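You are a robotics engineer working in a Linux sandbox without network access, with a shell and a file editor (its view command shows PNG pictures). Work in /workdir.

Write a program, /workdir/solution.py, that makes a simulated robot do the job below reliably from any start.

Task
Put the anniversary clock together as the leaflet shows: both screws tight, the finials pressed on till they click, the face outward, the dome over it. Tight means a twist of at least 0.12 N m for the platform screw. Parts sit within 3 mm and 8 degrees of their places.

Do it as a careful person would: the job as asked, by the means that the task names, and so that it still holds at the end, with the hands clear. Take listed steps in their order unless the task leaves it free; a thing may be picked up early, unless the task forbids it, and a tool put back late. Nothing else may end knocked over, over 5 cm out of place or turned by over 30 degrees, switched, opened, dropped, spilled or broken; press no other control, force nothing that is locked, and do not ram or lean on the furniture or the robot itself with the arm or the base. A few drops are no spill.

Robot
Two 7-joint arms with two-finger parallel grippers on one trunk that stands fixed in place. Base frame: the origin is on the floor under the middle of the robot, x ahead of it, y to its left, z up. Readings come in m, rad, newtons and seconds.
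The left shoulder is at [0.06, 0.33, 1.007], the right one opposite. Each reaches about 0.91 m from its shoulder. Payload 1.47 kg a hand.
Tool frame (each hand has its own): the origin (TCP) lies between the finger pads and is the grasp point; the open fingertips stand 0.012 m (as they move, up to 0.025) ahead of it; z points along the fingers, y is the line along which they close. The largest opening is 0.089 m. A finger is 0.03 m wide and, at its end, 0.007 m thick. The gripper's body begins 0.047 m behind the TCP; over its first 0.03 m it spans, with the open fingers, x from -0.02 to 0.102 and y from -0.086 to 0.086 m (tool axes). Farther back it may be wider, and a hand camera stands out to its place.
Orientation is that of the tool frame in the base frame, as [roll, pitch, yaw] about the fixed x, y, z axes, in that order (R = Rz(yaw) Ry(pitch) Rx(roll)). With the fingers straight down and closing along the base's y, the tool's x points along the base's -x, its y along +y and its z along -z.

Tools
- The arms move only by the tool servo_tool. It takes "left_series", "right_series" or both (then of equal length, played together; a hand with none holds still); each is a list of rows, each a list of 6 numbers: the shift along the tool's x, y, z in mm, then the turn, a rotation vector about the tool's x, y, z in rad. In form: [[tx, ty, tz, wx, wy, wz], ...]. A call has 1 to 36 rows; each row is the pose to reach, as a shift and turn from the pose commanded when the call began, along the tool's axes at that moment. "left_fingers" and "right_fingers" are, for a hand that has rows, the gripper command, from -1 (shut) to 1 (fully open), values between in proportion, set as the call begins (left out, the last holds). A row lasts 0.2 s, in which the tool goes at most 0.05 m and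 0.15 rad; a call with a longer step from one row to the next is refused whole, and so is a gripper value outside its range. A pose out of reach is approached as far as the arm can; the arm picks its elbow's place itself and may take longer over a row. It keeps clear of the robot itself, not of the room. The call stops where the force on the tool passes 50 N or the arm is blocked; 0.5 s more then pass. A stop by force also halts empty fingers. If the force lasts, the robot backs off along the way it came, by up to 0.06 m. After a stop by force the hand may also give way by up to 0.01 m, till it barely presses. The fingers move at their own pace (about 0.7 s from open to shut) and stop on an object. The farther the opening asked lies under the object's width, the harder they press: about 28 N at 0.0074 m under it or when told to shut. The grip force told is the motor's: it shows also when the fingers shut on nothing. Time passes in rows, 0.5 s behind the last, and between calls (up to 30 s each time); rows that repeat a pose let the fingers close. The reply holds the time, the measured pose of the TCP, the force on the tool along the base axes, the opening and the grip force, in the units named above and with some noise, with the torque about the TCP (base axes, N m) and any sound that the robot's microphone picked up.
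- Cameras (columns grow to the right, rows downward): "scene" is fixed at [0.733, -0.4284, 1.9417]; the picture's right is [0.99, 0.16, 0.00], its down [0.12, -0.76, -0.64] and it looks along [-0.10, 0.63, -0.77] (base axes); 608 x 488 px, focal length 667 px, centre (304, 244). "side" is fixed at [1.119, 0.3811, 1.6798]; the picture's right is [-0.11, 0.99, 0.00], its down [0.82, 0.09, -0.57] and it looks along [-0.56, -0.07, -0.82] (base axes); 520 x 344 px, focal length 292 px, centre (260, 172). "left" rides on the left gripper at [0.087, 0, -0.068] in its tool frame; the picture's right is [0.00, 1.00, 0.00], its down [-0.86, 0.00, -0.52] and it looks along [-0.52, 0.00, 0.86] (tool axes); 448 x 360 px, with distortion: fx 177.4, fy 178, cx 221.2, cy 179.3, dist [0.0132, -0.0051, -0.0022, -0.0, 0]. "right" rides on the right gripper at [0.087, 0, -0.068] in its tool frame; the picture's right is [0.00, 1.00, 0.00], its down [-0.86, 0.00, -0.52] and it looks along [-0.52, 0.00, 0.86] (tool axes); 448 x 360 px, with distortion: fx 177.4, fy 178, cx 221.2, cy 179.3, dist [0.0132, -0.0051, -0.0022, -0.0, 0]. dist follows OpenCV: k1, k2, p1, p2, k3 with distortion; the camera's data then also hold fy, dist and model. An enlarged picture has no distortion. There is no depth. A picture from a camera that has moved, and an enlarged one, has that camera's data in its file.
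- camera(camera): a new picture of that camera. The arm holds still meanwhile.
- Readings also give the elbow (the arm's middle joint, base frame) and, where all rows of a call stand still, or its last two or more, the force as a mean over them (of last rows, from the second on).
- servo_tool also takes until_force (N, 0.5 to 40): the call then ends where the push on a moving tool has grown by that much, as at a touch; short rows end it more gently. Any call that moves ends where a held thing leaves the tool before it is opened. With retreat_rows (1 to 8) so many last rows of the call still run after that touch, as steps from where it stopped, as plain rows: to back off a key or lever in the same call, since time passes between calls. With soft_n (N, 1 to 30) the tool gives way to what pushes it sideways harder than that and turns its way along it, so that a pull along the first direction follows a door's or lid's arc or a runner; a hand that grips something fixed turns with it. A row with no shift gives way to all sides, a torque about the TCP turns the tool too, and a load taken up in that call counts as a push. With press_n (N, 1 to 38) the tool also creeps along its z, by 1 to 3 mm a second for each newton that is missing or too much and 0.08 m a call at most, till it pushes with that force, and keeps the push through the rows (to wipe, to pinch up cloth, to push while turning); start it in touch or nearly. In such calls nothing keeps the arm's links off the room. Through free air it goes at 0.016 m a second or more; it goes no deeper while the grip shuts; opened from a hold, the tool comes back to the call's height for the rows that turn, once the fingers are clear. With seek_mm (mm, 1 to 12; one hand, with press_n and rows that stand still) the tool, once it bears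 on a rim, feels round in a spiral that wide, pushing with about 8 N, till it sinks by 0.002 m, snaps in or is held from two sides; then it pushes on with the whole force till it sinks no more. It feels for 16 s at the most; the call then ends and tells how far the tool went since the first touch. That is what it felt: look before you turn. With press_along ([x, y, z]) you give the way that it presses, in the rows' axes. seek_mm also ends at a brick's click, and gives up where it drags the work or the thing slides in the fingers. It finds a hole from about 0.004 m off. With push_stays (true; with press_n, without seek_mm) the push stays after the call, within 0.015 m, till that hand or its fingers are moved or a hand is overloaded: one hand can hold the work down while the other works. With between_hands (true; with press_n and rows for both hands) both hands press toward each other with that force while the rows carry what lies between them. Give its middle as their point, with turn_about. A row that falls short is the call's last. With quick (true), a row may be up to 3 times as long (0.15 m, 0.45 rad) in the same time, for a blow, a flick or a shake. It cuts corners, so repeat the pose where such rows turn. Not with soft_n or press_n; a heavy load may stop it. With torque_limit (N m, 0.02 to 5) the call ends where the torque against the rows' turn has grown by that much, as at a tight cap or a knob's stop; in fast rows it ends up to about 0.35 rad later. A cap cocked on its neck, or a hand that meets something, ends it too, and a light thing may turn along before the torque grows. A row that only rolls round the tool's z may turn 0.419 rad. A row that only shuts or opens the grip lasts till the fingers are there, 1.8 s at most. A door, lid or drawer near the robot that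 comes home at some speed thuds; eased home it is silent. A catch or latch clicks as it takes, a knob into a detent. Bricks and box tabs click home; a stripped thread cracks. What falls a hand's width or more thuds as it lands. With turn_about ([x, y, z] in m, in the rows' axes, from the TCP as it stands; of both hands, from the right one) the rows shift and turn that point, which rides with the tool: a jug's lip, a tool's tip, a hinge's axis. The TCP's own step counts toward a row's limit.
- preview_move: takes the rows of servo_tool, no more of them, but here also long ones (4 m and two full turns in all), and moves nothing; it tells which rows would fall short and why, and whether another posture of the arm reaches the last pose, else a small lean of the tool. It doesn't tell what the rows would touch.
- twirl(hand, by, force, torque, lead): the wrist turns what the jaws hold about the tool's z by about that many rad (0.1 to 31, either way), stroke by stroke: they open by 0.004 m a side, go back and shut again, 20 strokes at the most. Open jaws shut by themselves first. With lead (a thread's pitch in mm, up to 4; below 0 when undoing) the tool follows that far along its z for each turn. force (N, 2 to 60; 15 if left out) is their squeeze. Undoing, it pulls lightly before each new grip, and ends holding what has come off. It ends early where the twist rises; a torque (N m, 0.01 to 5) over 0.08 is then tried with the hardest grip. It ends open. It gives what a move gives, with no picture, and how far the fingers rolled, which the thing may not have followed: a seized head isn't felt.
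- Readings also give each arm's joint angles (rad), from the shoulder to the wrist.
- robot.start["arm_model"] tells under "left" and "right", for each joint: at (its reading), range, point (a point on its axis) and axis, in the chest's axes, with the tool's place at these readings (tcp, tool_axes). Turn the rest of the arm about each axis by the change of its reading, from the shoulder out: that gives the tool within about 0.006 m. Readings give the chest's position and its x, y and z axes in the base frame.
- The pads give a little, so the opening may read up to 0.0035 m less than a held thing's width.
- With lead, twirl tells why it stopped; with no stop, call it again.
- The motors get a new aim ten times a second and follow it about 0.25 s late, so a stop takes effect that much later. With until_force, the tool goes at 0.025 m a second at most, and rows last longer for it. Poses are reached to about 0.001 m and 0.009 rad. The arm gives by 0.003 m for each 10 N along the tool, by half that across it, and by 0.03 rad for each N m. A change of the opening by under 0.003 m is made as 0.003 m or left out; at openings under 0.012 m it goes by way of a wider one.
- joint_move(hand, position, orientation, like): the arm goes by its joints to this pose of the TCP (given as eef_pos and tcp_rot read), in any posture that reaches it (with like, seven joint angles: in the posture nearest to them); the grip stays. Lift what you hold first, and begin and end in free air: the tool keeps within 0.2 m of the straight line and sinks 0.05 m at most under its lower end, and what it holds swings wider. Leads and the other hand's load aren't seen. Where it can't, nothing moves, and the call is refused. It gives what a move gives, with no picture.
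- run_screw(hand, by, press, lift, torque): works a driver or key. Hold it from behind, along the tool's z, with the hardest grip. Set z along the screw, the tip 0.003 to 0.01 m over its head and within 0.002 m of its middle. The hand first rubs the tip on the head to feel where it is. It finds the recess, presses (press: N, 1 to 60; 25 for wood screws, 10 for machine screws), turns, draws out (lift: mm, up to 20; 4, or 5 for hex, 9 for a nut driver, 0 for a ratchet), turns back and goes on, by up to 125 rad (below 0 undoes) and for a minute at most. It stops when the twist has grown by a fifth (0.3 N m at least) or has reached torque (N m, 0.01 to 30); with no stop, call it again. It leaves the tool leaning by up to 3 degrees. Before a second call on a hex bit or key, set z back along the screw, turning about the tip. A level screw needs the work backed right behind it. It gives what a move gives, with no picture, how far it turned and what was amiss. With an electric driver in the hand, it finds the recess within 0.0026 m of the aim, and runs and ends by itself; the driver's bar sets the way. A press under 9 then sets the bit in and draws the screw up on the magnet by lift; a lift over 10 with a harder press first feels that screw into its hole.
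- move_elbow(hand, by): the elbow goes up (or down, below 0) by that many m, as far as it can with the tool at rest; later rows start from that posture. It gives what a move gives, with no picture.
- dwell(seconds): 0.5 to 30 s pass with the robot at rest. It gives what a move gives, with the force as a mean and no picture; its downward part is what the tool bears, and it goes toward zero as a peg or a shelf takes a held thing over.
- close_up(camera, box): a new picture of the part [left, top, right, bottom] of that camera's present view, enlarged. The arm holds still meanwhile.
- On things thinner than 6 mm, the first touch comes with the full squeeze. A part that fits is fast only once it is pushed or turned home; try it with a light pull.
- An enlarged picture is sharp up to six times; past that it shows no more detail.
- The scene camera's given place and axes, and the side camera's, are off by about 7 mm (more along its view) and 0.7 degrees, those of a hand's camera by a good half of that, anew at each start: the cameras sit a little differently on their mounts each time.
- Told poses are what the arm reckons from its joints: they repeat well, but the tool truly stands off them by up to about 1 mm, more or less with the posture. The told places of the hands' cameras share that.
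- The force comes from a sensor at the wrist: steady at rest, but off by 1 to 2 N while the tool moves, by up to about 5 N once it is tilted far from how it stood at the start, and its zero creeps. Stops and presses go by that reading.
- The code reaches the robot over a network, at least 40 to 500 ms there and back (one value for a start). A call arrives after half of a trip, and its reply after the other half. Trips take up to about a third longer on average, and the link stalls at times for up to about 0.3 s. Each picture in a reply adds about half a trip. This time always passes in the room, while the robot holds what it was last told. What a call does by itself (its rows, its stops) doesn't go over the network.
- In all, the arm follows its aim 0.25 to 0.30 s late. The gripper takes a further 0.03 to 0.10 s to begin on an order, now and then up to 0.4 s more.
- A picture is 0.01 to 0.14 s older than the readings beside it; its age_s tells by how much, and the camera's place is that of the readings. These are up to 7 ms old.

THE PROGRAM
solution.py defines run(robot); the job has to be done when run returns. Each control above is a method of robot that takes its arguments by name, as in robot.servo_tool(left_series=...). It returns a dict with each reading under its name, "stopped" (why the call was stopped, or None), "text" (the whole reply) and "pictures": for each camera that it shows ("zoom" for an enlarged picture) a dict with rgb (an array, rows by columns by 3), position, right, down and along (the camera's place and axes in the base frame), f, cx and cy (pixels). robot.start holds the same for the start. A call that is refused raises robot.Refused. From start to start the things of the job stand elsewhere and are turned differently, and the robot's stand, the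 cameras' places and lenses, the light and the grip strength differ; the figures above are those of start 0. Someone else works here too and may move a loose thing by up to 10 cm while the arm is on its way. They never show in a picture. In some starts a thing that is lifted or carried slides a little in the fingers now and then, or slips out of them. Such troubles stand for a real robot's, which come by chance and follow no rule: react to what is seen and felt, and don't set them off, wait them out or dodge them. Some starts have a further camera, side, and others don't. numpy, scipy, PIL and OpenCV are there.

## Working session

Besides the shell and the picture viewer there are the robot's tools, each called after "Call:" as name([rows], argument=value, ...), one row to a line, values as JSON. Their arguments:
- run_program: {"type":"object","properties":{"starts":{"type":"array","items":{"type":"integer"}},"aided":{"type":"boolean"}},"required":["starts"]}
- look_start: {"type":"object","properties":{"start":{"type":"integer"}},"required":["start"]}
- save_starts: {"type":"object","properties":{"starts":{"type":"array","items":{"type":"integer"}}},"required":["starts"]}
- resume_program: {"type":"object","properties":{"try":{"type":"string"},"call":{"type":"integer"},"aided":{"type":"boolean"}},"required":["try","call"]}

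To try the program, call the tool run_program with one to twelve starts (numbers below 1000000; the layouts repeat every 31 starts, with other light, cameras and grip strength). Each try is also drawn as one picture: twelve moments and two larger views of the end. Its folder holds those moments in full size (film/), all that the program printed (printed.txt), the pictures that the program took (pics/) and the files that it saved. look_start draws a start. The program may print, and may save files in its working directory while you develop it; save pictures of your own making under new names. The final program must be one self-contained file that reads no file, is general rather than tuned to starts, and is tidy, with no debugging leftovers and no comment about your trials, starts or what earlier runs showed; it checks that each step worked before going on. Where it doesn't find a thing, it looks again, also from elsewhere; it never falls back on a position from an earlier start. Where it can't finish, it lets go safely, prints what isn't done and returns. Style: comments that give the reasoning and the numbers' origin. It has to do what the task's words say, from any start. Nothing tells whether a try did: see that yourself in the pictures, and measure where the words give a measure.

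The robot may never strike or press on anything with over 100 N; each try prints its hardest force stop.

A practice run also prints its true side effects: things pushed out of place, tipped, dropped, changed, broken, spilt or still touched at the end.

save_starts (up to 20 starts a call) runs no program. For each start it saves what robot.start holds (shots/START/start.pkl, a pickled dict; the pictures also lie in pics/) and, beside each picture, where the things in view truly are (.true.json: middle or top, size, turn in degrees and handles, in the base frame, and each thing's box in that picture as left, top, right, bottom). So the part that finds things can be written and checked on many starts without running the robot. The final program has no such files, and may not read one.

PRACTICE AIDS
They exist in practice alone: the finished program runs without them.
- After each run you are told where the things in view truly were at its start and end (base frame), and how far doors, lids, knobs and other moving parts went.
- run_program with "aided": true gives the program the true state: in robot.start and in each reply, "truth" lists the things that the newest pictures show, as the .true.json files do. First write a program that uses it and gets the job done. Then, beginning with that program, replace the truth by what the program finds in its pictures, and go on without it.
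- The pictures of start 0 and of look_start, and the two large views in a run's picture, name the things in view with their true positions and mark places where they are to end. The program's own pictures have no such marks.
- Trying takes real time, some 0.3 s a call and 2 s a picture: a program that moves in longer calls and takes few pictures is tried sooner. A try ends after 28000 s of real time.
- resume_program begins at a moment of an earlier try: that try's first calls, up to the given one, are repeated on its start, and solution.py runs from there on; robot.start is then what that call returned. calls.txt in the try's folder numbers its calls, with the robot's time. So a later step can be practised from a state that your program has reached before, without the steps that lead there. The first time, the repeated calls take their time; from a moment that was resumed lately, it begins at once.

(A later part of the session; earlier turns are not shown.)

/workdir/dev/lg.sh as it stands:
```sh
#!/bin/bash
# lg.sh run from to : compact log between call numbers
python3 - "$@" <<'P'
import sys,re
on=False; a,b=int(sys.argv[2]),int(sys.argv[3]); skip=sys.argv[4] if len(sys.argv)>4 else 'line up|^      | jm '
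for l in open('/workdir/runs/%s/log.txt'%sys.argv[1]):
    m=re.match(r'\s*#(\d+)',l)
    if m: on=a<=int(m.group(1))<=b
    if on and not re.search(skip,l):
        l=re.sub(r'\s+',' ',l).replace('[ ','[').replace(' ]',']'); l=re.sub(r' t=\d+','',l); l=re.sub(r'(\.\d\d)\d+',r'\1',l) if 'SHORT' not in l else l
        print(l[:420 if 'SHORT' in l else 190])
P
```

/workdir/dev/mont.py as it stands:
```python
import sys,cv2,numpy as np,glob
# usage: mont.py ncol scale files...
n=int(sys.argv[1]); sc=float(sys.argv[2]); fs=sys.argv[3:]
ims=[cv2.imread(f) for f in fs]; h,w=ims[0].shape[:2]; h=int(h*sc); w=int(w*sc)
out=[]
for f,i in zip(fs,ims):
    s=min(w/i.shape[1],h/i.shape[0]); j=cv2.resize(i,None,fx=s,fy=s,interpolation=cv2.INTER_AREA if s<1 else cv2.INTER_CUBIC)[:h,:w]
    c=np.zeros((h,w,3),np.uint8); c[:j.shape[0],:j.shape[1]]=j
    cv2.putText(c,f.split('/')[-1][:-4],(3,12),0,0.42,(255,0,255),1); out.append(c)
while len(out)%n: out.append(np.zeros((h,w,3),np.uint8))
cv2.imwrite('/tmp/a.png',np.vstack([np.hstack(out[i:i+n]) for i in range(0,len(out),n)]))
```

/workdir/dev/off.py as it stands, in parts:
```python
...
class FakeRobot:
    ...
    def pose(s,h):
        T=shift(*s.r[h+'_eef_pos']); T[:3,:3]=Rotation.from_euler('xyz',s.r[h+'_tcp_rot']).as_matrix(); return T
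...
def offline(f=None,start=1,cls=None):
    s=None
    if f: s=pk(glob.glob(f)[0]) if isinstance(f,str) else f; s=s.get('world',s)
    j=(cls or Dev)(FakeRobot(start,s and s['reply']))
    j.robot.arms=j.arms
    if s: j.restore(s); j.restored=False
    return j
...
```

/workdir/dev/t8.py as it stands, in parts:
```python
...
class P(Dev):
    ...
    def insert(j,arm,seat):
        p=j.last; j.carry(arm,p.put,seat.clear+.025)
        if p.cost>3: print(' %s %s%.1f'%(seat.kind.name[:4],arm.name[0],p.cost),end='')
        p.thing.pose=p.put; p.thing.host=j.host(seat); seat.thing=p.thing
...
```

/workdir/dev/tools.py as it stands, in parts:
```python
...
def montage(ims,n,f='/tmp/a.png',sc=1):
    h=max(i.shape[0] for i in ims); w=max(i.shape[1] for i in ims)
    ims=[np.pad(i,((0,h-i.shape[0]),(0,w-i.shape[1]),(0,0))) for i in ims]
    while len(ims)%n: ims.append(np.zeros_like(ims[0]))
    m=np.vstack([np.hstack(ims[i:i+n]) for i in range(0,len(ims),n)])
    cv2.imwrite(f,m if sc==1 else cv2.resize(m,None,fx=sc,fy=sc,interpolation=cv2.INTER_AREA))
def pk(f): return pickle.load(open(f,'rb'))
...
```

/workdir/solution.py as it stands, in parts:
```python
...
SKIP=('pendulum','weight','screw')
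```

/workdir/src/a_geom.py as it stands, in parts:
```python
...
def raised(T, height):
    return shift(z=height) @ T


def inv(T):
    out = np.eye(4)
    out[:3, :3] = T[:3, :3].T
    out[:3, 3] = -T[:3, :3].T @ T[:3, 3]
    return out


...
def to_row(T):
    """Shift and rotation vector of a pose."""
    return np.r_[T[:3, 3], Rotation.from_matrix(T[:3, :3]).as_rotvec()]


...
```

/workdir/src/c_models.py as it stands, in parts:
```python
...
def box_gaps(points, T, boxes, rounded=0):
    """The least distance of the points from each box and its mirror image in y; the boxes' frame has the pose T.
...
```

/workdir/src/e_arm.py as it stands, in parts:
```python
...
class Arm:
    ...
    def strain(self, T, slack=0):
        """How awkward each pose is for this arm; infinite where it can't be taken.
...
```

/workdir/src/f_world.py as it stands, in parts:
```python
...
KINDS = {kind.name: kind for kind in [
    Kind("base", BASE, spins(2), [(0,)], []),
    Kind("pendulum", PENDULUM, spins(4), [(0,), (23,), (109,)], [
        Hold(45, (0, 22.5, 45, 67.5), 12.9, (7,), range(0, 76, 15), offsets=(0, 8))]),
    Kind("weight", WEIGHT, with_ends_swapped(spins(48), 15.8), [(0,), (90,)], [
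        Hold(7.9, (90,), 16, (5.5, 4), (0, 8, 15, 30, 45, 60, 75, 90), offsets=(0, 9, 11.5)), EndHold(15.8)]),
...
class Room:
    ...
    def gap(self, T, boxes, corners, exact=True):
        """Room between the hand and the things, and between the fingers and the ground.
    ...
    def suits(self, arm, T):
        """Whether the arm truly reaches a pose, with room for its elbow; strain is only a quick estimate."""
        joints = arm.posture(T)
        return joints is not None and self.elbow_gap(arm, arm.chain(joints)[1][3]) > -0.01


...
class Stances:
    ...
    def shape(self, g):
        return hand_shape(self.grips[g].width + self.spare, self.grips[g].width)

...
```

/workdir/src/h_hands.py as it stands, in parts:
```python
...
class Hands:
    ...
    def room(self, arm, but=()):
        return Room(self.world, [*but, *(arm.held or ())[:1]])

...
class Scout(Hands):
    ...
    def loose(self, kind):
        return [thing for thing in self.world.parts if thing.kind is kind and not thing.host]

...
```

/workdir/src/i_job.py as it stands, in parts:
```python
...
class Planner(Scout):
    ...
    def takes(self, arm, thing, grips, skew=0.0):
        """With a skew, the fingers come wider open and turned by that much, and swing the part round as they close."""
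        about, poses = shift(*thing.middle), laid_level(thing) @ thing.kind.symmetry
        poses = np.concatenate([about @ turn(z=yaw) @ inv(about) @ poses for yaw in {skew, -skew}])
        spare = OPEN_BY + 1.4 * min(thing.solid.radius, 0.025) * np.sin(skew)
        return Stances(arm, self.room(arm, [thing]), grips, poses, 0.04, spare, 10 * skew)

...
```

Call:
run_program(starts=[1,5,10,12,14,0])

```text
start 1: the program ran to its end; ended at 1106 s after 1000 calls; force stops 0; side effects: ck finial0 on the floor; picture: runs/045_start1/film.png
truly, at the start (base frame, m): clock base middle [0.605, 0.03, 0.788], turned 75.0 degrees; pendulum middle [0.699, 0.225, 0.771], turned -103.0 degrees; pendulum weight middle [0.554, 0.402, 0.756], turned 38.0 degrees; pendulum weight middle [0.556, 0.458, 0.756], turned -72.0 degrees; pendulum weight middle [0.644, 0.371, 0.756], turned -66.0 degrees; pendulum weight middle [0.685, 0.451, 0.756], turned -96.0 degrees; pillar middle [0.66, 0.48, 0.781], turned -90.0 degrees; pillar middle [0.66, 0.42, 0.781], turned -90.0 degrees; platform middle [0.751, 0.485, 0.762], turned -68.0 degrees; clock movement middle [0.659, -0.34, 0.769], turned 31.0 degrees; clock face middle [0.765, 0.315, 0.776], turned -90.0 degrees; clear dome middle [0.721, -0.163, 0.845], turned -113.0 degrees; platform screw middle [0.58, -0.229, 0.752], turned 109.0 degrees; platform screw middle [0.539, -0.291, 0.744], turned 162.0 degrees; finial middle [0.8, -0.317, 0.754], turned -61.0 degrees; finial middle [0.868, -0.168, 0.746], turned 114.0 degrees
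truly, at the end (base frame, m): clock base middle [0.608, 0.031, 0.788], turned 75.0 degrees; pendulum middle [0.699, 0.225, 0.771], turned -103.0 degrees; pendulum weight middle [0.554, 0.402, 0.756], turned 38.0 degrees; pendulum weight middle [0.556, 0.458, 0.756], turned -72.0 degrees; pendulum weight middle [0.644, 0.371, 0.756], turned -66.0 degrees; pendulum weight middle [0.685, 0.451, 0.756], turned -96.0 degrees; pillar middle [0.619, 0.071, 0.798], turned -137.0 degrees; pillar middle [0.597, -0.01, 0.798], turned -129.0 degrees; platform middle [0.607, 0.03, 0.837], turned -106.0 degrees; clock movement middle [0.087, 0.168, 0.06], turned -41.0 degrees; clock face middle [0.765, 0.315, 0.776], turned -90.0 degrees; clear dome middle [0.724, -0.429, 0.837], turned -179.0 degrees; platform screw middle [0.58, -0.229, 0.752], turned 109.0 degrees; platform screw middle [0.539, -0.291, 0.744], turned 162.0 degrees; finial middle [-0.096, -0.4, 0.006], turned 135.0 degrees; finial middle [0.643, -0.114, 0.754], turned 48.0 degrees
While trying to fit the finial (2 to go): the finial does not sit in the fingers as it was taken.
While trying to fit the finial (2 to go): the movement is not where it was.
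While trying to fit the finial (2 to go): the movement is not where it was.
While trying to fit the finial (2 to go): the base is not where it was.
Not done: fit the finial (2 to go); fit the face (1 to go); fit the dome (1 to go).
calls 1000 t 1106 real 1898

start 5: the program ran to its end; ended at 469 s after 539 calls; force stops 0; side effects: none; picture: runs/045_start5/film.png
truly, at the start (base frame, m): clock base middle [0.642, 0.078, 0.788], turned -54.0 degrees; pendulum middle [0.793, 0.23, 0.771], turned 54.0 degrees; pendulum weight middle [0.627, 0.522, 0.756], turned 162.0 degrees; pendulum weight middle [0.554, 0.24, 0.748], turned -17.0 degrees; pendulum weight middle [0.558, 0.522, 0.756], turned 21.0 degrees; pendulum weight middle [0.58, 0.37, 0.756], turned -42.0 degrees; pillar middle [0.647, 0.493, 0.781], turned -88.0 degrees; pillar middle [0.649, 0.433, 0.781], turned -88.0 degrees; platform middle [0.818, 0.452, 0.752], turned -133.0 degrees; clock movement middle [0.807, -0.34, 0.769], turned 92.0 degrees; clock face middle [0.757, 0.331, 0.776], turned -88.0 degrees; clear dome middle [0.725, -0.185, 0.845], turned -90.0 degrees; platform screw middle [0.542, -0.329, 0.744], turned -109.0 degrees; platform screw middle [0.632, -0.152, 0.752], turned 31.0 degrees; finial middle [0.584, -0.34, 0.754], turned 155.0 degrees; finial middle [0.748, -0.285, 0.754], turned 73.0 degrees
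truly, at the end (base frame, m): clock base middle [0.642, 0.078, 0.788], turned -54.0 degrees; pendulum middle [0.793, 0.23, 0.771], turned 54.0 degrees; pendulum weight middle [0.627, 0.522, 0.756], turned 162.0 degrees; pendulum weight middle [0.554, 0.24, 0.748], turned -17.0 degrees; pendulum weight middle [0.558, 0.522, 0.756], turned 21.0 degrees; pendulum weight middle [0.58, 0.37, 0.756], turned -42.0 degrees; pillar middle [0.668, 0.045, 0.798], turned -127.0 degrees; pillar middle [0.617, 0.112, 0.798], turned -115.0 degrees; platform middle [0.887, 0.409, 0.746], turned -128.0 degrees; clock movement middle [0.807, -0.34, 0.769], turned 92.0 degrees; clock face middle [0.757, 0.331, 0.776], turned -88.0 degrees; clear dome middle [0.725, -0.185, 0.845], turned -90.0 degrees; platform screw middle [0.542, -0.329, 0.744], turned -109.0 degrees; platform screw middle [0.632, -0.152, 0.752], turned 31.0 degrees; finial middle [0.584, -0.34, 0.754], turned 155.0 degrees; finial middle [0.748, -0.285, 0.754], turned 73.0 degrees
While trying to fit the platform (1 to go): the platform is no longer where it was.
While trying to fit the platform (1 to go): no hand can take the platform as it lies.
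While trying to fit the platform (1 to go): no hand can take the platform as it lies.
While trying to fit the platform (1 to go): no hand can take the platform as it lies.
Not done: fit the platform (1 to go); fit the movement (1 to go); fit the finial (2 to go); fit the face (1 to go); fit the dome (1 to go).
calls 539 t 469 real 628

start 10: the program ran to its end; ended at 778 s after 653 calls; force stops 0; side effects: none; picture: runs/045_start10/film.png
truly, at the start (base frame, m): clock base middle [0.597, 0.064, 0.788], turned -109.0 degrees; pendulum middle [0.699, 0.258, 0.779], turned 80.0 degrees; pendulum weight middle [0.569, 0.24, 0.748], turned -85.0 degrees; pendulum weight middle [0.558, 0.389, 0.756], turned 5.0 degrees; pendulum weight middle [0.575, 0.295, 0.756], turned -134.0 degrees; pendulum weight middle [0.688, 0.495, 0.756], turned -180.0 degrees; pillar middle [0.66, 0.48, 0.781], turned -90.0 degrees; pillar middle [0.66, 0.42, 0.781], turned -90.0 degrees; platform middle [0.691, 0.341, 0.758], turned 151.0 degrees; clock movement middle [0.858, -0.238, 0.761], turned 114.0 degrees; clock face middle [0.765, 0.315, 0.776], turned -90.0 degrees; clear dome middle [0.722, -0.182, 0.845], turned -91.0 degrees; platform screw middle [0.668, -0.074, 0.745], turned 74.0 degrees; platform screw middle [0.678, -0.346, 0.752], turned -124.0 degrees; finial middle [0.775, -0.273, 0.754], turned 172.0 degrees; finial middle [0.689, -0.297, 0.754], turned 3.0 degrees
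truly, at the end (base frame, m): clock base middle [0.597, 0.064, 0.788], turned -109.0 degrees; pendulum middle [0.699, 0.258, 0.779], turned 80.0 degrees; pendulum weight middle [0.569, 0.24, 0.748], turned -85.0 degrees; pendulum weight middle [0.558, 0.389, 0.756], turned 5.0 degrees; pendulum weight middle [0.575, 0.295, 0.756], turned -134.0 degrees; pendulum weight middle [0.688, 0.495, 0.756], turned -180.0 degrees; pillar middle [0.584, 0.025, 0.798], turned -131.0 degrees; pillar middle [0.611, 0.104, 0.798], turned -118.0 degrees; platform middle [0.597, 0.064, 0.837], turned 71.0 degrees; clock movement middle [0.858, -0.238, 0.761], turned 114.0 degrees; clock face middle [0.765, 0.315, 0.776], turned -90.0 degrees; clear dome middle [0.722, -0.182, 0.845], turned -91.0 degrees; platform screw middle [0.668, -0.074, 0.745], turned 74.0 degrees; platform screw middle [0.678, -0.346, 0.752], turned -124.0 degrees; finial middle [0.775, -0.273, 0.754], turned 172.0 degrees; finial middle [0.689, -0.297, 0.754], turned 3.0 degrees
While trying to fit the movement (1 to go): the dome is no longer where it was.
While trying to fit the movement (1 to go): the dome is no longer where it was.
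While trying to fit the movement (1 to go): the dome is no longer where it was.
While trying to fit the movement (1 to go): the dome is no longer where it was.
Not done: fit the movement (1 to go); fit the finial (2 to go); fit the face (1 to go); fit the dome (1 to go).
calls 653 t 778 real 940

start 12: the program ran to its end; ended at 822 s after 709 calls; force stops 0; side effects: none; picture: runs/045_start12/film.png
truly, at the start (base frame, m): clock base middle [0.656, 0.072, 0.788], turned 108.0 degrees; pendulum middle [0.666, 0.274, 0.779], turned 1.0 degrees; pendulum weight middle [0.563, 0.277, 0.756], turned 69.0 degrees; pendulum weight middle [0.687, 0.539, 0.748], turned 51.0 degrees; pendulum weight middle [0.537, 0.497, 0.748], turned -53.0 degrees; pendulum weight middle [0.65, 0.363, 0.756], turned 74.0 degrees; pillar middle [0.66, 0.48, 0.781], turned -90.0 degrees; pillar middle [0.66, 0.42, 0.781], turned -90.0 degrees; platform middle [0.813, 0.461, 0.757], turned -160.0 degrees; clock movement middle [0.67, -0.308, 0.769], turned 163.0 degrees; clock face middle [0.765, 0.315, 0.776], turned -90.0 degrees; clear dome middle [0.772, -0.165, 0.845], turned -166.0 degrees; platform screw middle [0.568, -0.073, 0.744], turned -169.0 degrees; platform screw middle [0.667, -0.076, 0.744], turned -32.0 degrees; finial middle [0.671, -0.24, 0.754], turned 60.0 degrees; finial middle [0.74, -0.3, 0.754], turned -100.0 degrees
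truly, at the end (base frame, m): clock base middle [0.656, 0.072, 0.788], turned 108.0 degrees; pendulum middle [0.666, 0.274, 0.779], turned 1.0 degrees; pendulum weight middle [0.563, 0.277, 0.756], turned 69.0 degrees; pendulum weight middle [0.687, 0.539, 0.748], turned 51.0 degrees; pendulum weight middle [0.537, 0.497, 0.748], turned -53.0 degrees; pendulum weight middle [0.65, 0.363, 0.756], turned 74.0 degrees; pillar middle [0.669, 0.031, 0.798], turned -138.0 degrees; pillar middle [0.643, 0.112, 0.798], turned -128.0 degrees; platform middle [0.656, 0.072, 0.837], turned 108.0 degrees; clock movement middle [0.659, 0.072, 0.857], turned 107.0 degrees; clock face middle [0.765, 0.315, 0.776], turned -90.0 degrees; clear dome middle [0.772, -0.165, 0.845], turned -166.0 degrees; platform screw middle [0.568, -0.073, 0.744], turned -169.0 degrees; platform screw middle [0.667, -0.076, 0.744], turned -32.0 degrees; finial middle [0.703, -0.153, 0.754], turned -176.0 degrees; finial middle [0.739, -0.299, 0.754], turned 174.0 degrees
While trying to fit the finial (2 to go): the finial slipped out of the right hand.
While trying to fit the finial (2 to go): the base is not where it was.
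While trying to fit the finial (2 to go): the base is not where it was.
While trying to fit the finial (2 to go): the base is not where it was.
Not done: fit the finial (2 to go); fit the face (1 to go); fit the dome (1 to go).
calls 709 t 822 real 1023

start 14: the program ran to its end; ended at 631 s after 687 calls; force stops 0; side effects: none; picture: runs/045_start14/film.png
truly, at the start (base frame, m): clock base middle [0.642, 0.1, 0.788], turned -12.0 degrees; pendulum middle [0.702, 0.231, 0.771], turned 69.0 degrees; pendulum weight middle [0.625, 0.534, 0.748], turned 126.0 degrees; pendulum weight middle [0.539, 0.53, 0.748], turned 69.0 degrees; pendulum weight middle [0.692, 0.521, 0.756], turned -101.0 degrees; pillar middle [0.66, 0.48, 0.781], turned -90.0 degrees; pillar middle [0.66, 0.42, 0.781], turned -90.0 degrees; platform middle [0.824, 0.472, 0.753], turned 160.0 degrees; clock movement middle [0.868, -0.211, 0.761], turned 28.0 degrees; clock face middle [0.765, 0.315, 0.776], turned -90.0 degrees; clear dome middle [0.686, -0.177, 0.845], turned -89.0 degrees; platform screw middle [0.542, -0.167, 0.744], turned 100.0 degrees; platform screw middle [0.537, -0.211, 0.744], turned -136.0 degrees; finial middle [0.744, -0.323, 0.754], turned 22.0 degrees; finial middle [0.687, -0.306, 0.754], turned -169.0 degrees; stubby screwdriver middle [0.59, -0.16, 0.764], turned -90.0 degrees
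truly, at the end (base frame, m): clock base middle [0.642, 0.101, 0.788], turned -11.0 degrees; pendulum middle [0.702, 0.231, 0.771], turned 69.0 degrees; pendulum weight middle [0.625, 0.534, 0.748], turned 126.0 degrees; pendulum weight middle [0.539, 0.53, 0.748], turned 69.0 degrees; pendulum weight middle [0.692, 0.521, 0.756], turned -101.0 degrees; pillar middle [0.683, 0.093, 0.798], turned -133.0 degrees; pillar middle [0.601, 0.11, 0.798], turned -119.0 degrees; platform middle [0.642, 0.102, 0.837], turned 168.0 degrees; clock movement middle [0.641, 0.099, 0.857], turned -11.0 degrees; clock face middle [0.765, 0.315, 0.776], turned -90.0 degrees; clear dome middle [0.686, -0.177, 0.845], turned -89.0 degrees; platform screw middle [0.542, -0.167, 0.744], turned 100.0 degrees; platform screw middle [0.537, -0.211, 0.744], turned -136.0 degrees; finial middle [0.744, -0.323, 0.754], turned 109.0 degrees; finial middle [0.607, -0.023, 0.746], turned -120.0 degrees; stubby screwdriver middle [0.59, -0.16, 0.764], turned -90.0 degrees
While trying to fit the finial (2 to go): the base is not where it was.
While trying to fit the finial (2 to go): the base is not where it was.
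While trying to fit the finial (2 to go): the dome or the leaflet is nowhere to be seen.
While trying to fit the finial (2 to go): the base is not where it was.
Not done: fit the finial (2 to go); fit the face (1 to go); fit the dome (1 to go).
calls 687 t 631 real 915

start 0: the program ran to its end; ended at 930 s after 948 calls; force stops 0; side effects: none; picture: runs/045_start0/film.png
truly, at the start (base frame, m): clock base middle [0.452, 0.395, 0.788], turned -159.0 degrees; pendulum middle [0.405, 0.609, 0.779], turned -142.0 degrees; pendulum weight middle [0.136, 0.75, 0.748], turned -90.0 degrees; pendulum weight middle [0.159, 0.628, 0.756], turned 125.0 degrees; pendulum weight middle [0.317, 0.529, 0.756], turned 62.0 degrees; pendulum weight middle [0.244, 0.596, 0.756], turned 95.0 degrees; pillar middle [0.205, 0.719, 0.781], turned -42.0 degrees; pillar middle [0.25, 0.679, 0.781], turned -42.0 degrees; platform middle [0.398, 0.774, 0.752], turned -13.0 degrees; clock movement middle [0.753, 0.24, 0.769], turned 140.0 degrees; clock face middle [0.398, 0.688, 0.776], turned -42.0 degrees; clear dome middle [0.877, 0.322, 0.843], turned 105.0 degrees; platform screw middle [0.802, 0.119, 0.744], turned 11.0 degrees; finial middle [0.759, 0.169, 0.754], turned -30.0 degrees; finial middle [0.714, 0.206, 0.754], turned 15.0 degrees; pendulum board middle [0.286, 0.674, 0.751], turned -42.0 degrees
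truly, at the end (base frame, m): clock base middle [0.455, 0.395, 0.788], turned -159.0 degrees; pendulum middle [0.405, 0.609, 0.779], turned -142.0 degrees; pendulum weight middle [0.136, 0.75, 0.748], turned -90.0 degrees; pendulum weight middle [0.159, 0.628, 0.756], turned 125.0 degrees; pendulum weight middle [0.317, 0.529, 0.756], turned 62.0 degrees; pendulum weight middle [0.244, 0.596, 0.756], turned 95.0 degrees; pillar middle [0.416, 0.381, 0.798], turned -105.0 degrees; pillar middle [0.494, 0.411, 0.798], turned -100.0 degrees; platform middle [0.455, 0.396, 0.837], turned -159.0 degrees; clock movement middle [0.453, 0.399, 0.857], turned -159.0 degrees; clock face middle [0.398, 0.688, 0.776], turned -42.0 degrees; clear dome middle [0.878, 0.322, 0.843], turned 105.0 degrees; platform screw middle [0.802, 0.119, 0.744], turned 11.0 degrees; finial middle [0.682, 0.293, 0.754], turned -105.0 degrees; finial middle [0.714, 0.206, 0.754], turned 14.0 degrees; stubby screwdriver middle [0.619, 0.246, 0.764], turned -51.0 degrees
While trying to fit the finial (2 to go): the finial does not go onto its place.
While trying to fit the finial (2 to go): the finial does not sit in the fingers as it was taken.
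While trying to fit the finial (2 to go): the base is not where it was.
While trying to fit the finial (2 to go): the base is not where it was.
Not done: fit the finial (2 to go); fit the face (1 to go); fit the dome (1 to go).
calls 948 t 930 real 1643
```

```bash
cd /workdir
dev/lg.sh 045_start12 250 420 | cut -c1-150 | head -70
```

```text
#250 in hand movement [659.2 72.6 878.4] tilt 0.2 0.54 [-0.12 -0.02 0. -1.67 -0.41 1.65] 
#252 base base [655.9 72.1 788.] tilt 0.1 0.94 [-0.26 0.28 0.06 -0.19 -0.04 0.01] 
#254 host platform [655.1 71.7 837.9] tilt 0.1 0.75 [-0.09 0.83 0. -0.24 0.43 -15.77] 
#256 lowered True [0.44 0.16 0.94] [0. 0.4 0.5] 
#260 confirm movement [658.6 72.1 857.1] tilt 1.3 0.71 [-0.66 0.53 0.15 24.12 -1.63 1.13] 
#260 step fit the finial (2 to go) 
#260 plan finial left 0.18 right 6.18 staged [3. 0. 20.91 -0. -1570.8 -0.] 
#270 examine finial [670.8 -239.7 754.2] tilt 90.8 0.91 
#270 plan finial left 0.18 right 6.12 staged [3. 0. 20.91 -0. -1570.8 -0.] 
#275 last look finial [670.8 -239.7 754.2] tilt 90.8 0.85 0.95 
#278 grip finial 0.01 0.01 [-0.04 -0.41 -0.31 -0.39 0.61 -1.78] 
TROUBLE the finial slipped out of the right hand ['work', 'bring', 'set_down', 'travel', 'cross_over', 'swing_to', 'use'] 
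#283 step fit the finial (2 to go) 
#364 survey table 0.74 
#380 base turn bit [657.3 71.7 821.8] tilt 0.1 0.65 [-0.78 -0.08 -0.27 2.2 0.18 6.87] 
#380 plan finial left 0.18 right 3.94 direct [-17. 0. 20.91 0. 1570.8 0.] 
#392 examine finial [739.1 -299.6 754.7] tilt 90.8 0.76 
#392 plan finial left 0.18 right 3.52 direct [-17. 0. 20.91 0. 1570.8 0.] 
#397 last look finial [739.1 -299.7 754.6] tilt 90.8 0.87 0.8 
#400 grip finial 0.01 0.01 [0.33 0.63 -0.18 -1.6 -1.84 -0.51] 
#407 in hand finial [658.9 54.1 905.2] tilt 0.2 0.59 [-0.01 0. 0.36 -0. 0.74 -0.3] 
#409 base base [654.9 71.2 788.] tilt 0.1 0.25 [-0.53 1.19 -0.01 -0.03 0.01 0.] 
TROUBLE the base is not where it was ['work', 'bring', 'insert', 'look', 'measure_host'] 
#416 set down True [0.57 -0.3 -0.15] 
#420 step fit the finial (2 to go) 
```

```bash
cd /workdir; python dev/mont.py 3 0.8 runs/045_start12/n0409_base_base0.jpg runs/045_start12/n0407_inhand_finial0.jpg runs/045_start12/n0260_confirm_movement0.jpg $(ls runs/045_start10/n*lastlook_dome0.jpg | head -1) $(ls runs/045_start14/n*_base_base0.jpg | tail -1) $(ls runs/045_start0/n*_base_base0.jpg | tail -1); grep -h "dome" runs/045_start10/log.txt | grep -v "^   " | head -5 | cut -c1-140; grep -n "touched\|pressed\|heard\|TROUBLE\|confirm movement\|in hand finial\|host movement" runs/045_start0/log.txt | sed 's/  */ /g' | cut -c1-150 | head -30
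```

```text
#293 t=337 without dome 0 inf 1.4875
#302 t=353 examine dome [ 720.7 -182.4  846. ] tilt 0.0 0.6554
#307 t=357 last look dome [ 720.9 -182.4  845.9] tilt 0.1 0.5434 0.2356
TROUBLE the dome is no longer where it was ['work', 'bring', 'take', 'take', 'pick']
#393 t=463 without dome 0 inf 1.4853
109: #258 servo_tool heard None stopped stopped in row 2 (left hand): it sank and bears again, or is held from two sides; the commanded pose is now th
111:#262 t=242 confirm movement [451. 398.2 857. ] tilt 0.7 0.6972 [ 0.46 0.86 -0.07 11.1 -3.93 -4.68]
122:#283 t=271 in hand finial [437.6 388.4 906.5] tilt 0.4 0.8659 [-0.04 0.06 -0.65 0.66 -0.25 -0.38]
124:#287 t=271 host movement [452.2 399.6 857.3] tilt 0.2 0.6182 [-0.82 -0.53 0.36 0.11 -1.01 -9.43]
129:#292 t=279 touched True [-0.19 0.17 7.51] [ 0. -0.1 1.4]
130:#293 t=281 pressed 8 None [ 0.51 -0.43 7.51] [-3.1 -0.7 8.9]
131:#294 t=282 pressed 16 None [ 1.41 -0.53 1.71] [-1.4 0.8 8.6]
132:#295 t=284 pressed 24 None [ 1.71 -1.53 0.01] [-6.8 1.1 23. ]
133:#296 t=286 pressed 32 None [ 2.31 -2.93 -0.79] [-10.8 -1.9 31.3]
134:#297 t=287 pressed 38 None [ 2.51 -3.63 -0.79] [-13.5 -2.7 37.5]
135:#300 t=289 in hand finial [438.9 388.1 883.7] tilt 0.2 0.4943 [ 1.91 -0.07 2.73 0.75 -2.85 -0.43]
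137:#304 t=289 host movement [451.6 399.4 857. ] tilt 0.2 0.6753 [ 0.65 -0.11 -0.04 -0.72 -0.14 -14.01]
142:#309 t=299 touched True [ 0.52 0.09 -2.18] [0.4 0. 1.4]
143:#310 t=301 pressed 8 None [ 1.12 -0.31 -3.18] [-0.4 -0.4 7.5]
144:#311 t=302 pressed 16 None [ 1.62 -1.01 -3.08] [-4.1 -0.2 16.1]
145:#312 t=304 pressed 24 None [ 2.52 -1.91 -3.48] [-6. -1.9 23.1]
146:#313 t=306 pressed 32 None [ 3.02 -3.51 -3.98] [-7.5 -1.1 30.6]
147:#314 t=307 pressed 38 None [ 3.22 -4.11 -4.18] [-10.9 -2.1 38.6]
148:#317 t=309 in hand finial [437.8 388.6 886.5] tilt 0.3 0.3218 [-0.09 -0.02 -0.78 0.36 0.28 -0.21]
150:#321 t=309 host movement [451.3 399.8 856.9] tilt 0.2 0.8133 [ 0.38 -0.41 0.03 0.25 0.17 12.47]
155:#326 t=320 touched True [ 0.04 -0.52 -1.83] [ 0.3 -0.1 1.4]
156:#327 t=321 pressed 8 None [ 0.74 -0.92 -2.23] [-0.4 -0.3 7.6]
157:#328 t=323 pressed 16 None [ 1.14 -1.72 -2.83] [-4.6 -0.4 16.6]
158:#329 t=324 pressed 24 None [ 2.04 -3.02 -3.13] [-6.7 -1.2 23.3]
159:#330 t=326 pressed 32 None [ 2.44 -4.12 -3.33] [-10.7 -2.1 33.9]
160:#331 t=328 pressed 38 None [ 2.64 -4.42 -3.43] [-12.4 -2.9 37.8]
161:#334 t=329 in hand finial [438.2 389.2 883.5] tilt 6.8 0.5444 [ 1.31 -0.03 1.56 -0.02 118.21 0.01]
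163:#338 t=329 host movement [451.7 399.4 856.7] tilt 0.1 0.8267 [ 0. 0.41 -0.08 0.14 0.41 20.51]
168:#343 t=340 touched False [ 0.36 -0.06 -2.27] [ 0.4 -0.1 1.4]
169:#344 t=341 pressed 8 None [ 0.86 -0.56 -3.17] [ 0.3 -0.2 5.9]
```

View /tmp/a.png

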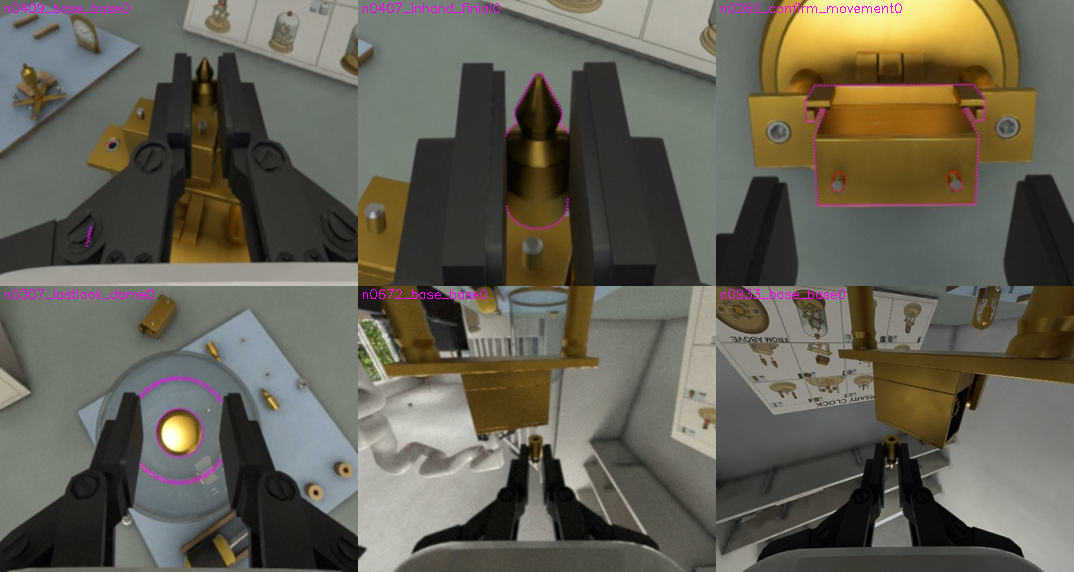

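```bash
cd /workdir; grep -n "plan finial.*direct\|touched\|pressed\|heard\|TROUBLE\|confirm movement\|in hand finial\|host movement" runs/045_start1/log.txt | sed 's/  */ /g' | cut -d: -f2- | cut -c1-130 | sed -n 2,36p; grep -h "plan finial.*direct" runs/045_start0/log.txt | head -2 | cut -c1-140
```

```text
#286 t=273 confirm movement [608.4 29. 857.8] tilt 0.1 0.7551 [-0.44 0.89 0.88 -1.12 -2.65 -3.68]
#308 t=316 in hand finial [576.7 -62.5 759.4] tilt 90.0 0.7812 [ 0.09 0.11 0.44 -0.28 -0. 0.02]
#312 t=322 plan finial left 0.1842 right 2.9943 direct [ -6.5 0. 29.57 -0. -2617.99 -0. ]
#321 t=333 plan finial left 0.1842 right 2.9797 direct [ -6.5 0. 29.57 -0. -2617.99 -0. ]
#336 t=356 in hand finial [607.5 47.4 906.5] tilt 0.5 0.8333 [-0.08 -0.05 -0.28 0.27 -0.06 -0.16]
#338 t=356 host movement [609.8 28.1 857.3] tilt 0.0 0.4907 [ -0.63 -0.73 0.41 -0.06 -1.22 -12.55]
#341 t=361 touched True [0.33 0.2 7.62] [-0.4 -0.4 0.4]
#342 t=363 pressed 8 None [1.03 0.5 7.62] [-1.7 -2.2 8.8]
#343 t=364 pressed 16 None [ 2.03 -0.8 1.82] [-1.7 -3.5 12.8]
#344 t=366 pressed 24 None [ 2.33 -0.5 1.52] [-4.8 -5.5 24.2]
#345 t=368 pressed 32 None [2.53 0. 1.32] [-8. -7.7 32.1]
#346 t=369 pressed 38 None [2.63 0.2 1.22] [-8.2 -8.4 37.8]
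#348 t=371 in hand finial [611.4 45.8 888.5] tilt 0.7 0.3704 [ 0.09 0.2 0.5 1.67 -0.16 -0.97]
#350 t=371 host movement [610.4 29.5 857.3] tilt 0.0 0.6505 [ 0.93 -0.13 0.04 -0.23 -0.08 -22.04]
#354 t=379 touched True [ 0.45 -0.05 5.73] [ 0.1 -0.1 0.6]
#355 t=380 pressed 8 None [1.65 0.25 4.93] [-0.6 -0.6 8.5]
#356 t=382 pressed 16 None [ 2.95 -0.25 1.83] [-0.1 -2.2 12.7]
#357 t=384 pressed 24 None [3.35 0.05 1.63] [-3. -5.1 23.3]
#358 t=385 pressed 32 None [3.45 0.35 1.53] [-5.4 -5.9 31.9]
#359 t=387 pressed 38 None [3.75 0.75 1.43] [-8.2 -7.8 38.3]
#362 t=388 in hand finial [612.3 48.3 880.6] tilt 7.8 0.4118 [ 4.77 -0.05 7.83 2.4 -122.64 -1.21]
#366 t=388 host movement [610. 29.7 857.3] tilt 0.1 0.6531 [ 0.24 0.32 -0.04 -0.54 -0.34 -31.69]
#372 t=402 touched False [ 0.03 0.04 -2.7 ] [ 0.1 -0.4 -0.3]
#373 t=404 pressed 8 None [ 1.13 -0.26 -8.8 ] [-1. -1.8 8.2]
#374 t=405 pressed 16 None [ 2.03 -0.06 -8.7 ] [-2.7 -3.3 15.3]
#375 t=407 pressed 24 None [ 2.63 0.34 -8.8 ] [-4.7 -5.8 24. ]
#376 t=409 pressed 32 None [ 2.93 0.64 -8.8 ] [-7.3 -6.8 32.7]
#377 t=410 pressed 38 None [ 3.23 1.34 -9.2 ] [-10.4 -8.8 38.4]
#380 t=412 in hand finial [611.2 47.7 879.3] tilt 0.2 0.3736 [-0.06 -0.01 -0.41 0.86 0.22 -0.36]
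#384 t=412 host movement [609.5 30. 857.4] tilt 0.1 0.3918 [ -0.07 0.85 0. -1.1 -1.18 -36.85]
#390 t=425 touched False [ 0.39 0.15 -2.94] [-0.2 -0.3 -0.2]
#391 t=426 pressed 8 None [ 0.79 0.35 -5.24] [-2.3 -1.7 7.7]
#392 t=428 pressed 16 None [ 2.49 -1.35 -8.74] [-2.6 -4.5 14.4]
#393 t=430 pressed 24 None [ 2.29 -0.65 -8.94] [-4.8 -6. 23.8]
#394 t=431 pressed 32 None [ 2.49 -0.15 -9.14] [-7.5 -8.1 32.3]
#262 t=242 plan finial left 0.1882 left 3.7192 direct [   -6.5      0.      29.57    -0.   -2617.99    -0.  ]
#270 t=251 plan finial left 0.1882 left 3.3691 direct [   -6.5      0.      29.57    -0.   -2617.99    -0.  ]
```

```bash
cd /workdir; cat > /tmp/p4.py <<'P'
import sys; sys.path.insert(0,'/workdir/dev')
from off import *
ims=[]
for f in ['n0307_lastlook_dome0','n0302_examine_dome0']:
    d=pk('/workdir/runs/045_start10/%s.pkl'%f); ims.append(cv2.resize(d['rgb'][:,:,::-1],None,fx=1.25,fy=1.25,interpolation=cv2.INTER_CUBIC))
montage(ims,2)
f='/workdir/runs/045_start5/'; f=sorted(glob.glob(f+'n*_examine_platform0.pkl'))[-1]
j=offline(f,5); th=j.loose(KINDS['platform'])[0]; th.pose=pk(f)['T']; print(th.pose.round(3), j.world.scenery[0].pose.round(2))
arm=j.arms[0]; E=j.takes(arm,th,th.kind.grips)
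for g,G in enumerate(E.grips):
    for k in range(2):
        T=E.tools[g,k]; st=arm.strain(T); st2=arm.strain(raised(T,.04))
        if np.isfinite(E.rough[g,k]): print(G.point*1000,(to_row(inv(G.pose))*[1000,1000,1000,57.3,57.3,57.3]).round(0),k,'strain %.1f %.1f'%(st,st2),'gap %.1f h %.1f'%tuple(1000*np.array(E.room.gap(T,*E.shape(g)))),(box_gaps(E.room.coarse,T,E.shape(g)[0])*1000).round(),E.room.suits(arm,raised(T,.04)))
P
python /tmp/p4.py | head -24
```

```text
[[ 0.61 -0.79  0.    0.89]
 [ 0.79  0.61  0.    0.41]
 [-0.    0.    1.    0.74]
 [ 0.    0.    0.    1.  ]] [[ 0.24  0.97 -0.01  0.91]
 [-0.97  0.24  0.   -0.01]
 [ 0.    0.01  1.    0.75]
 [ 0.    0.    0.    1.  ]]
[22.   0.   2.1] [  0.   0.  43.   0. 130.   0.] 1 strain 0.5 0.5 gap -4.0 h 1.4 [25. 25. 25. 25. 25. 12.  1. 22. 25. 25. 25.] True
```

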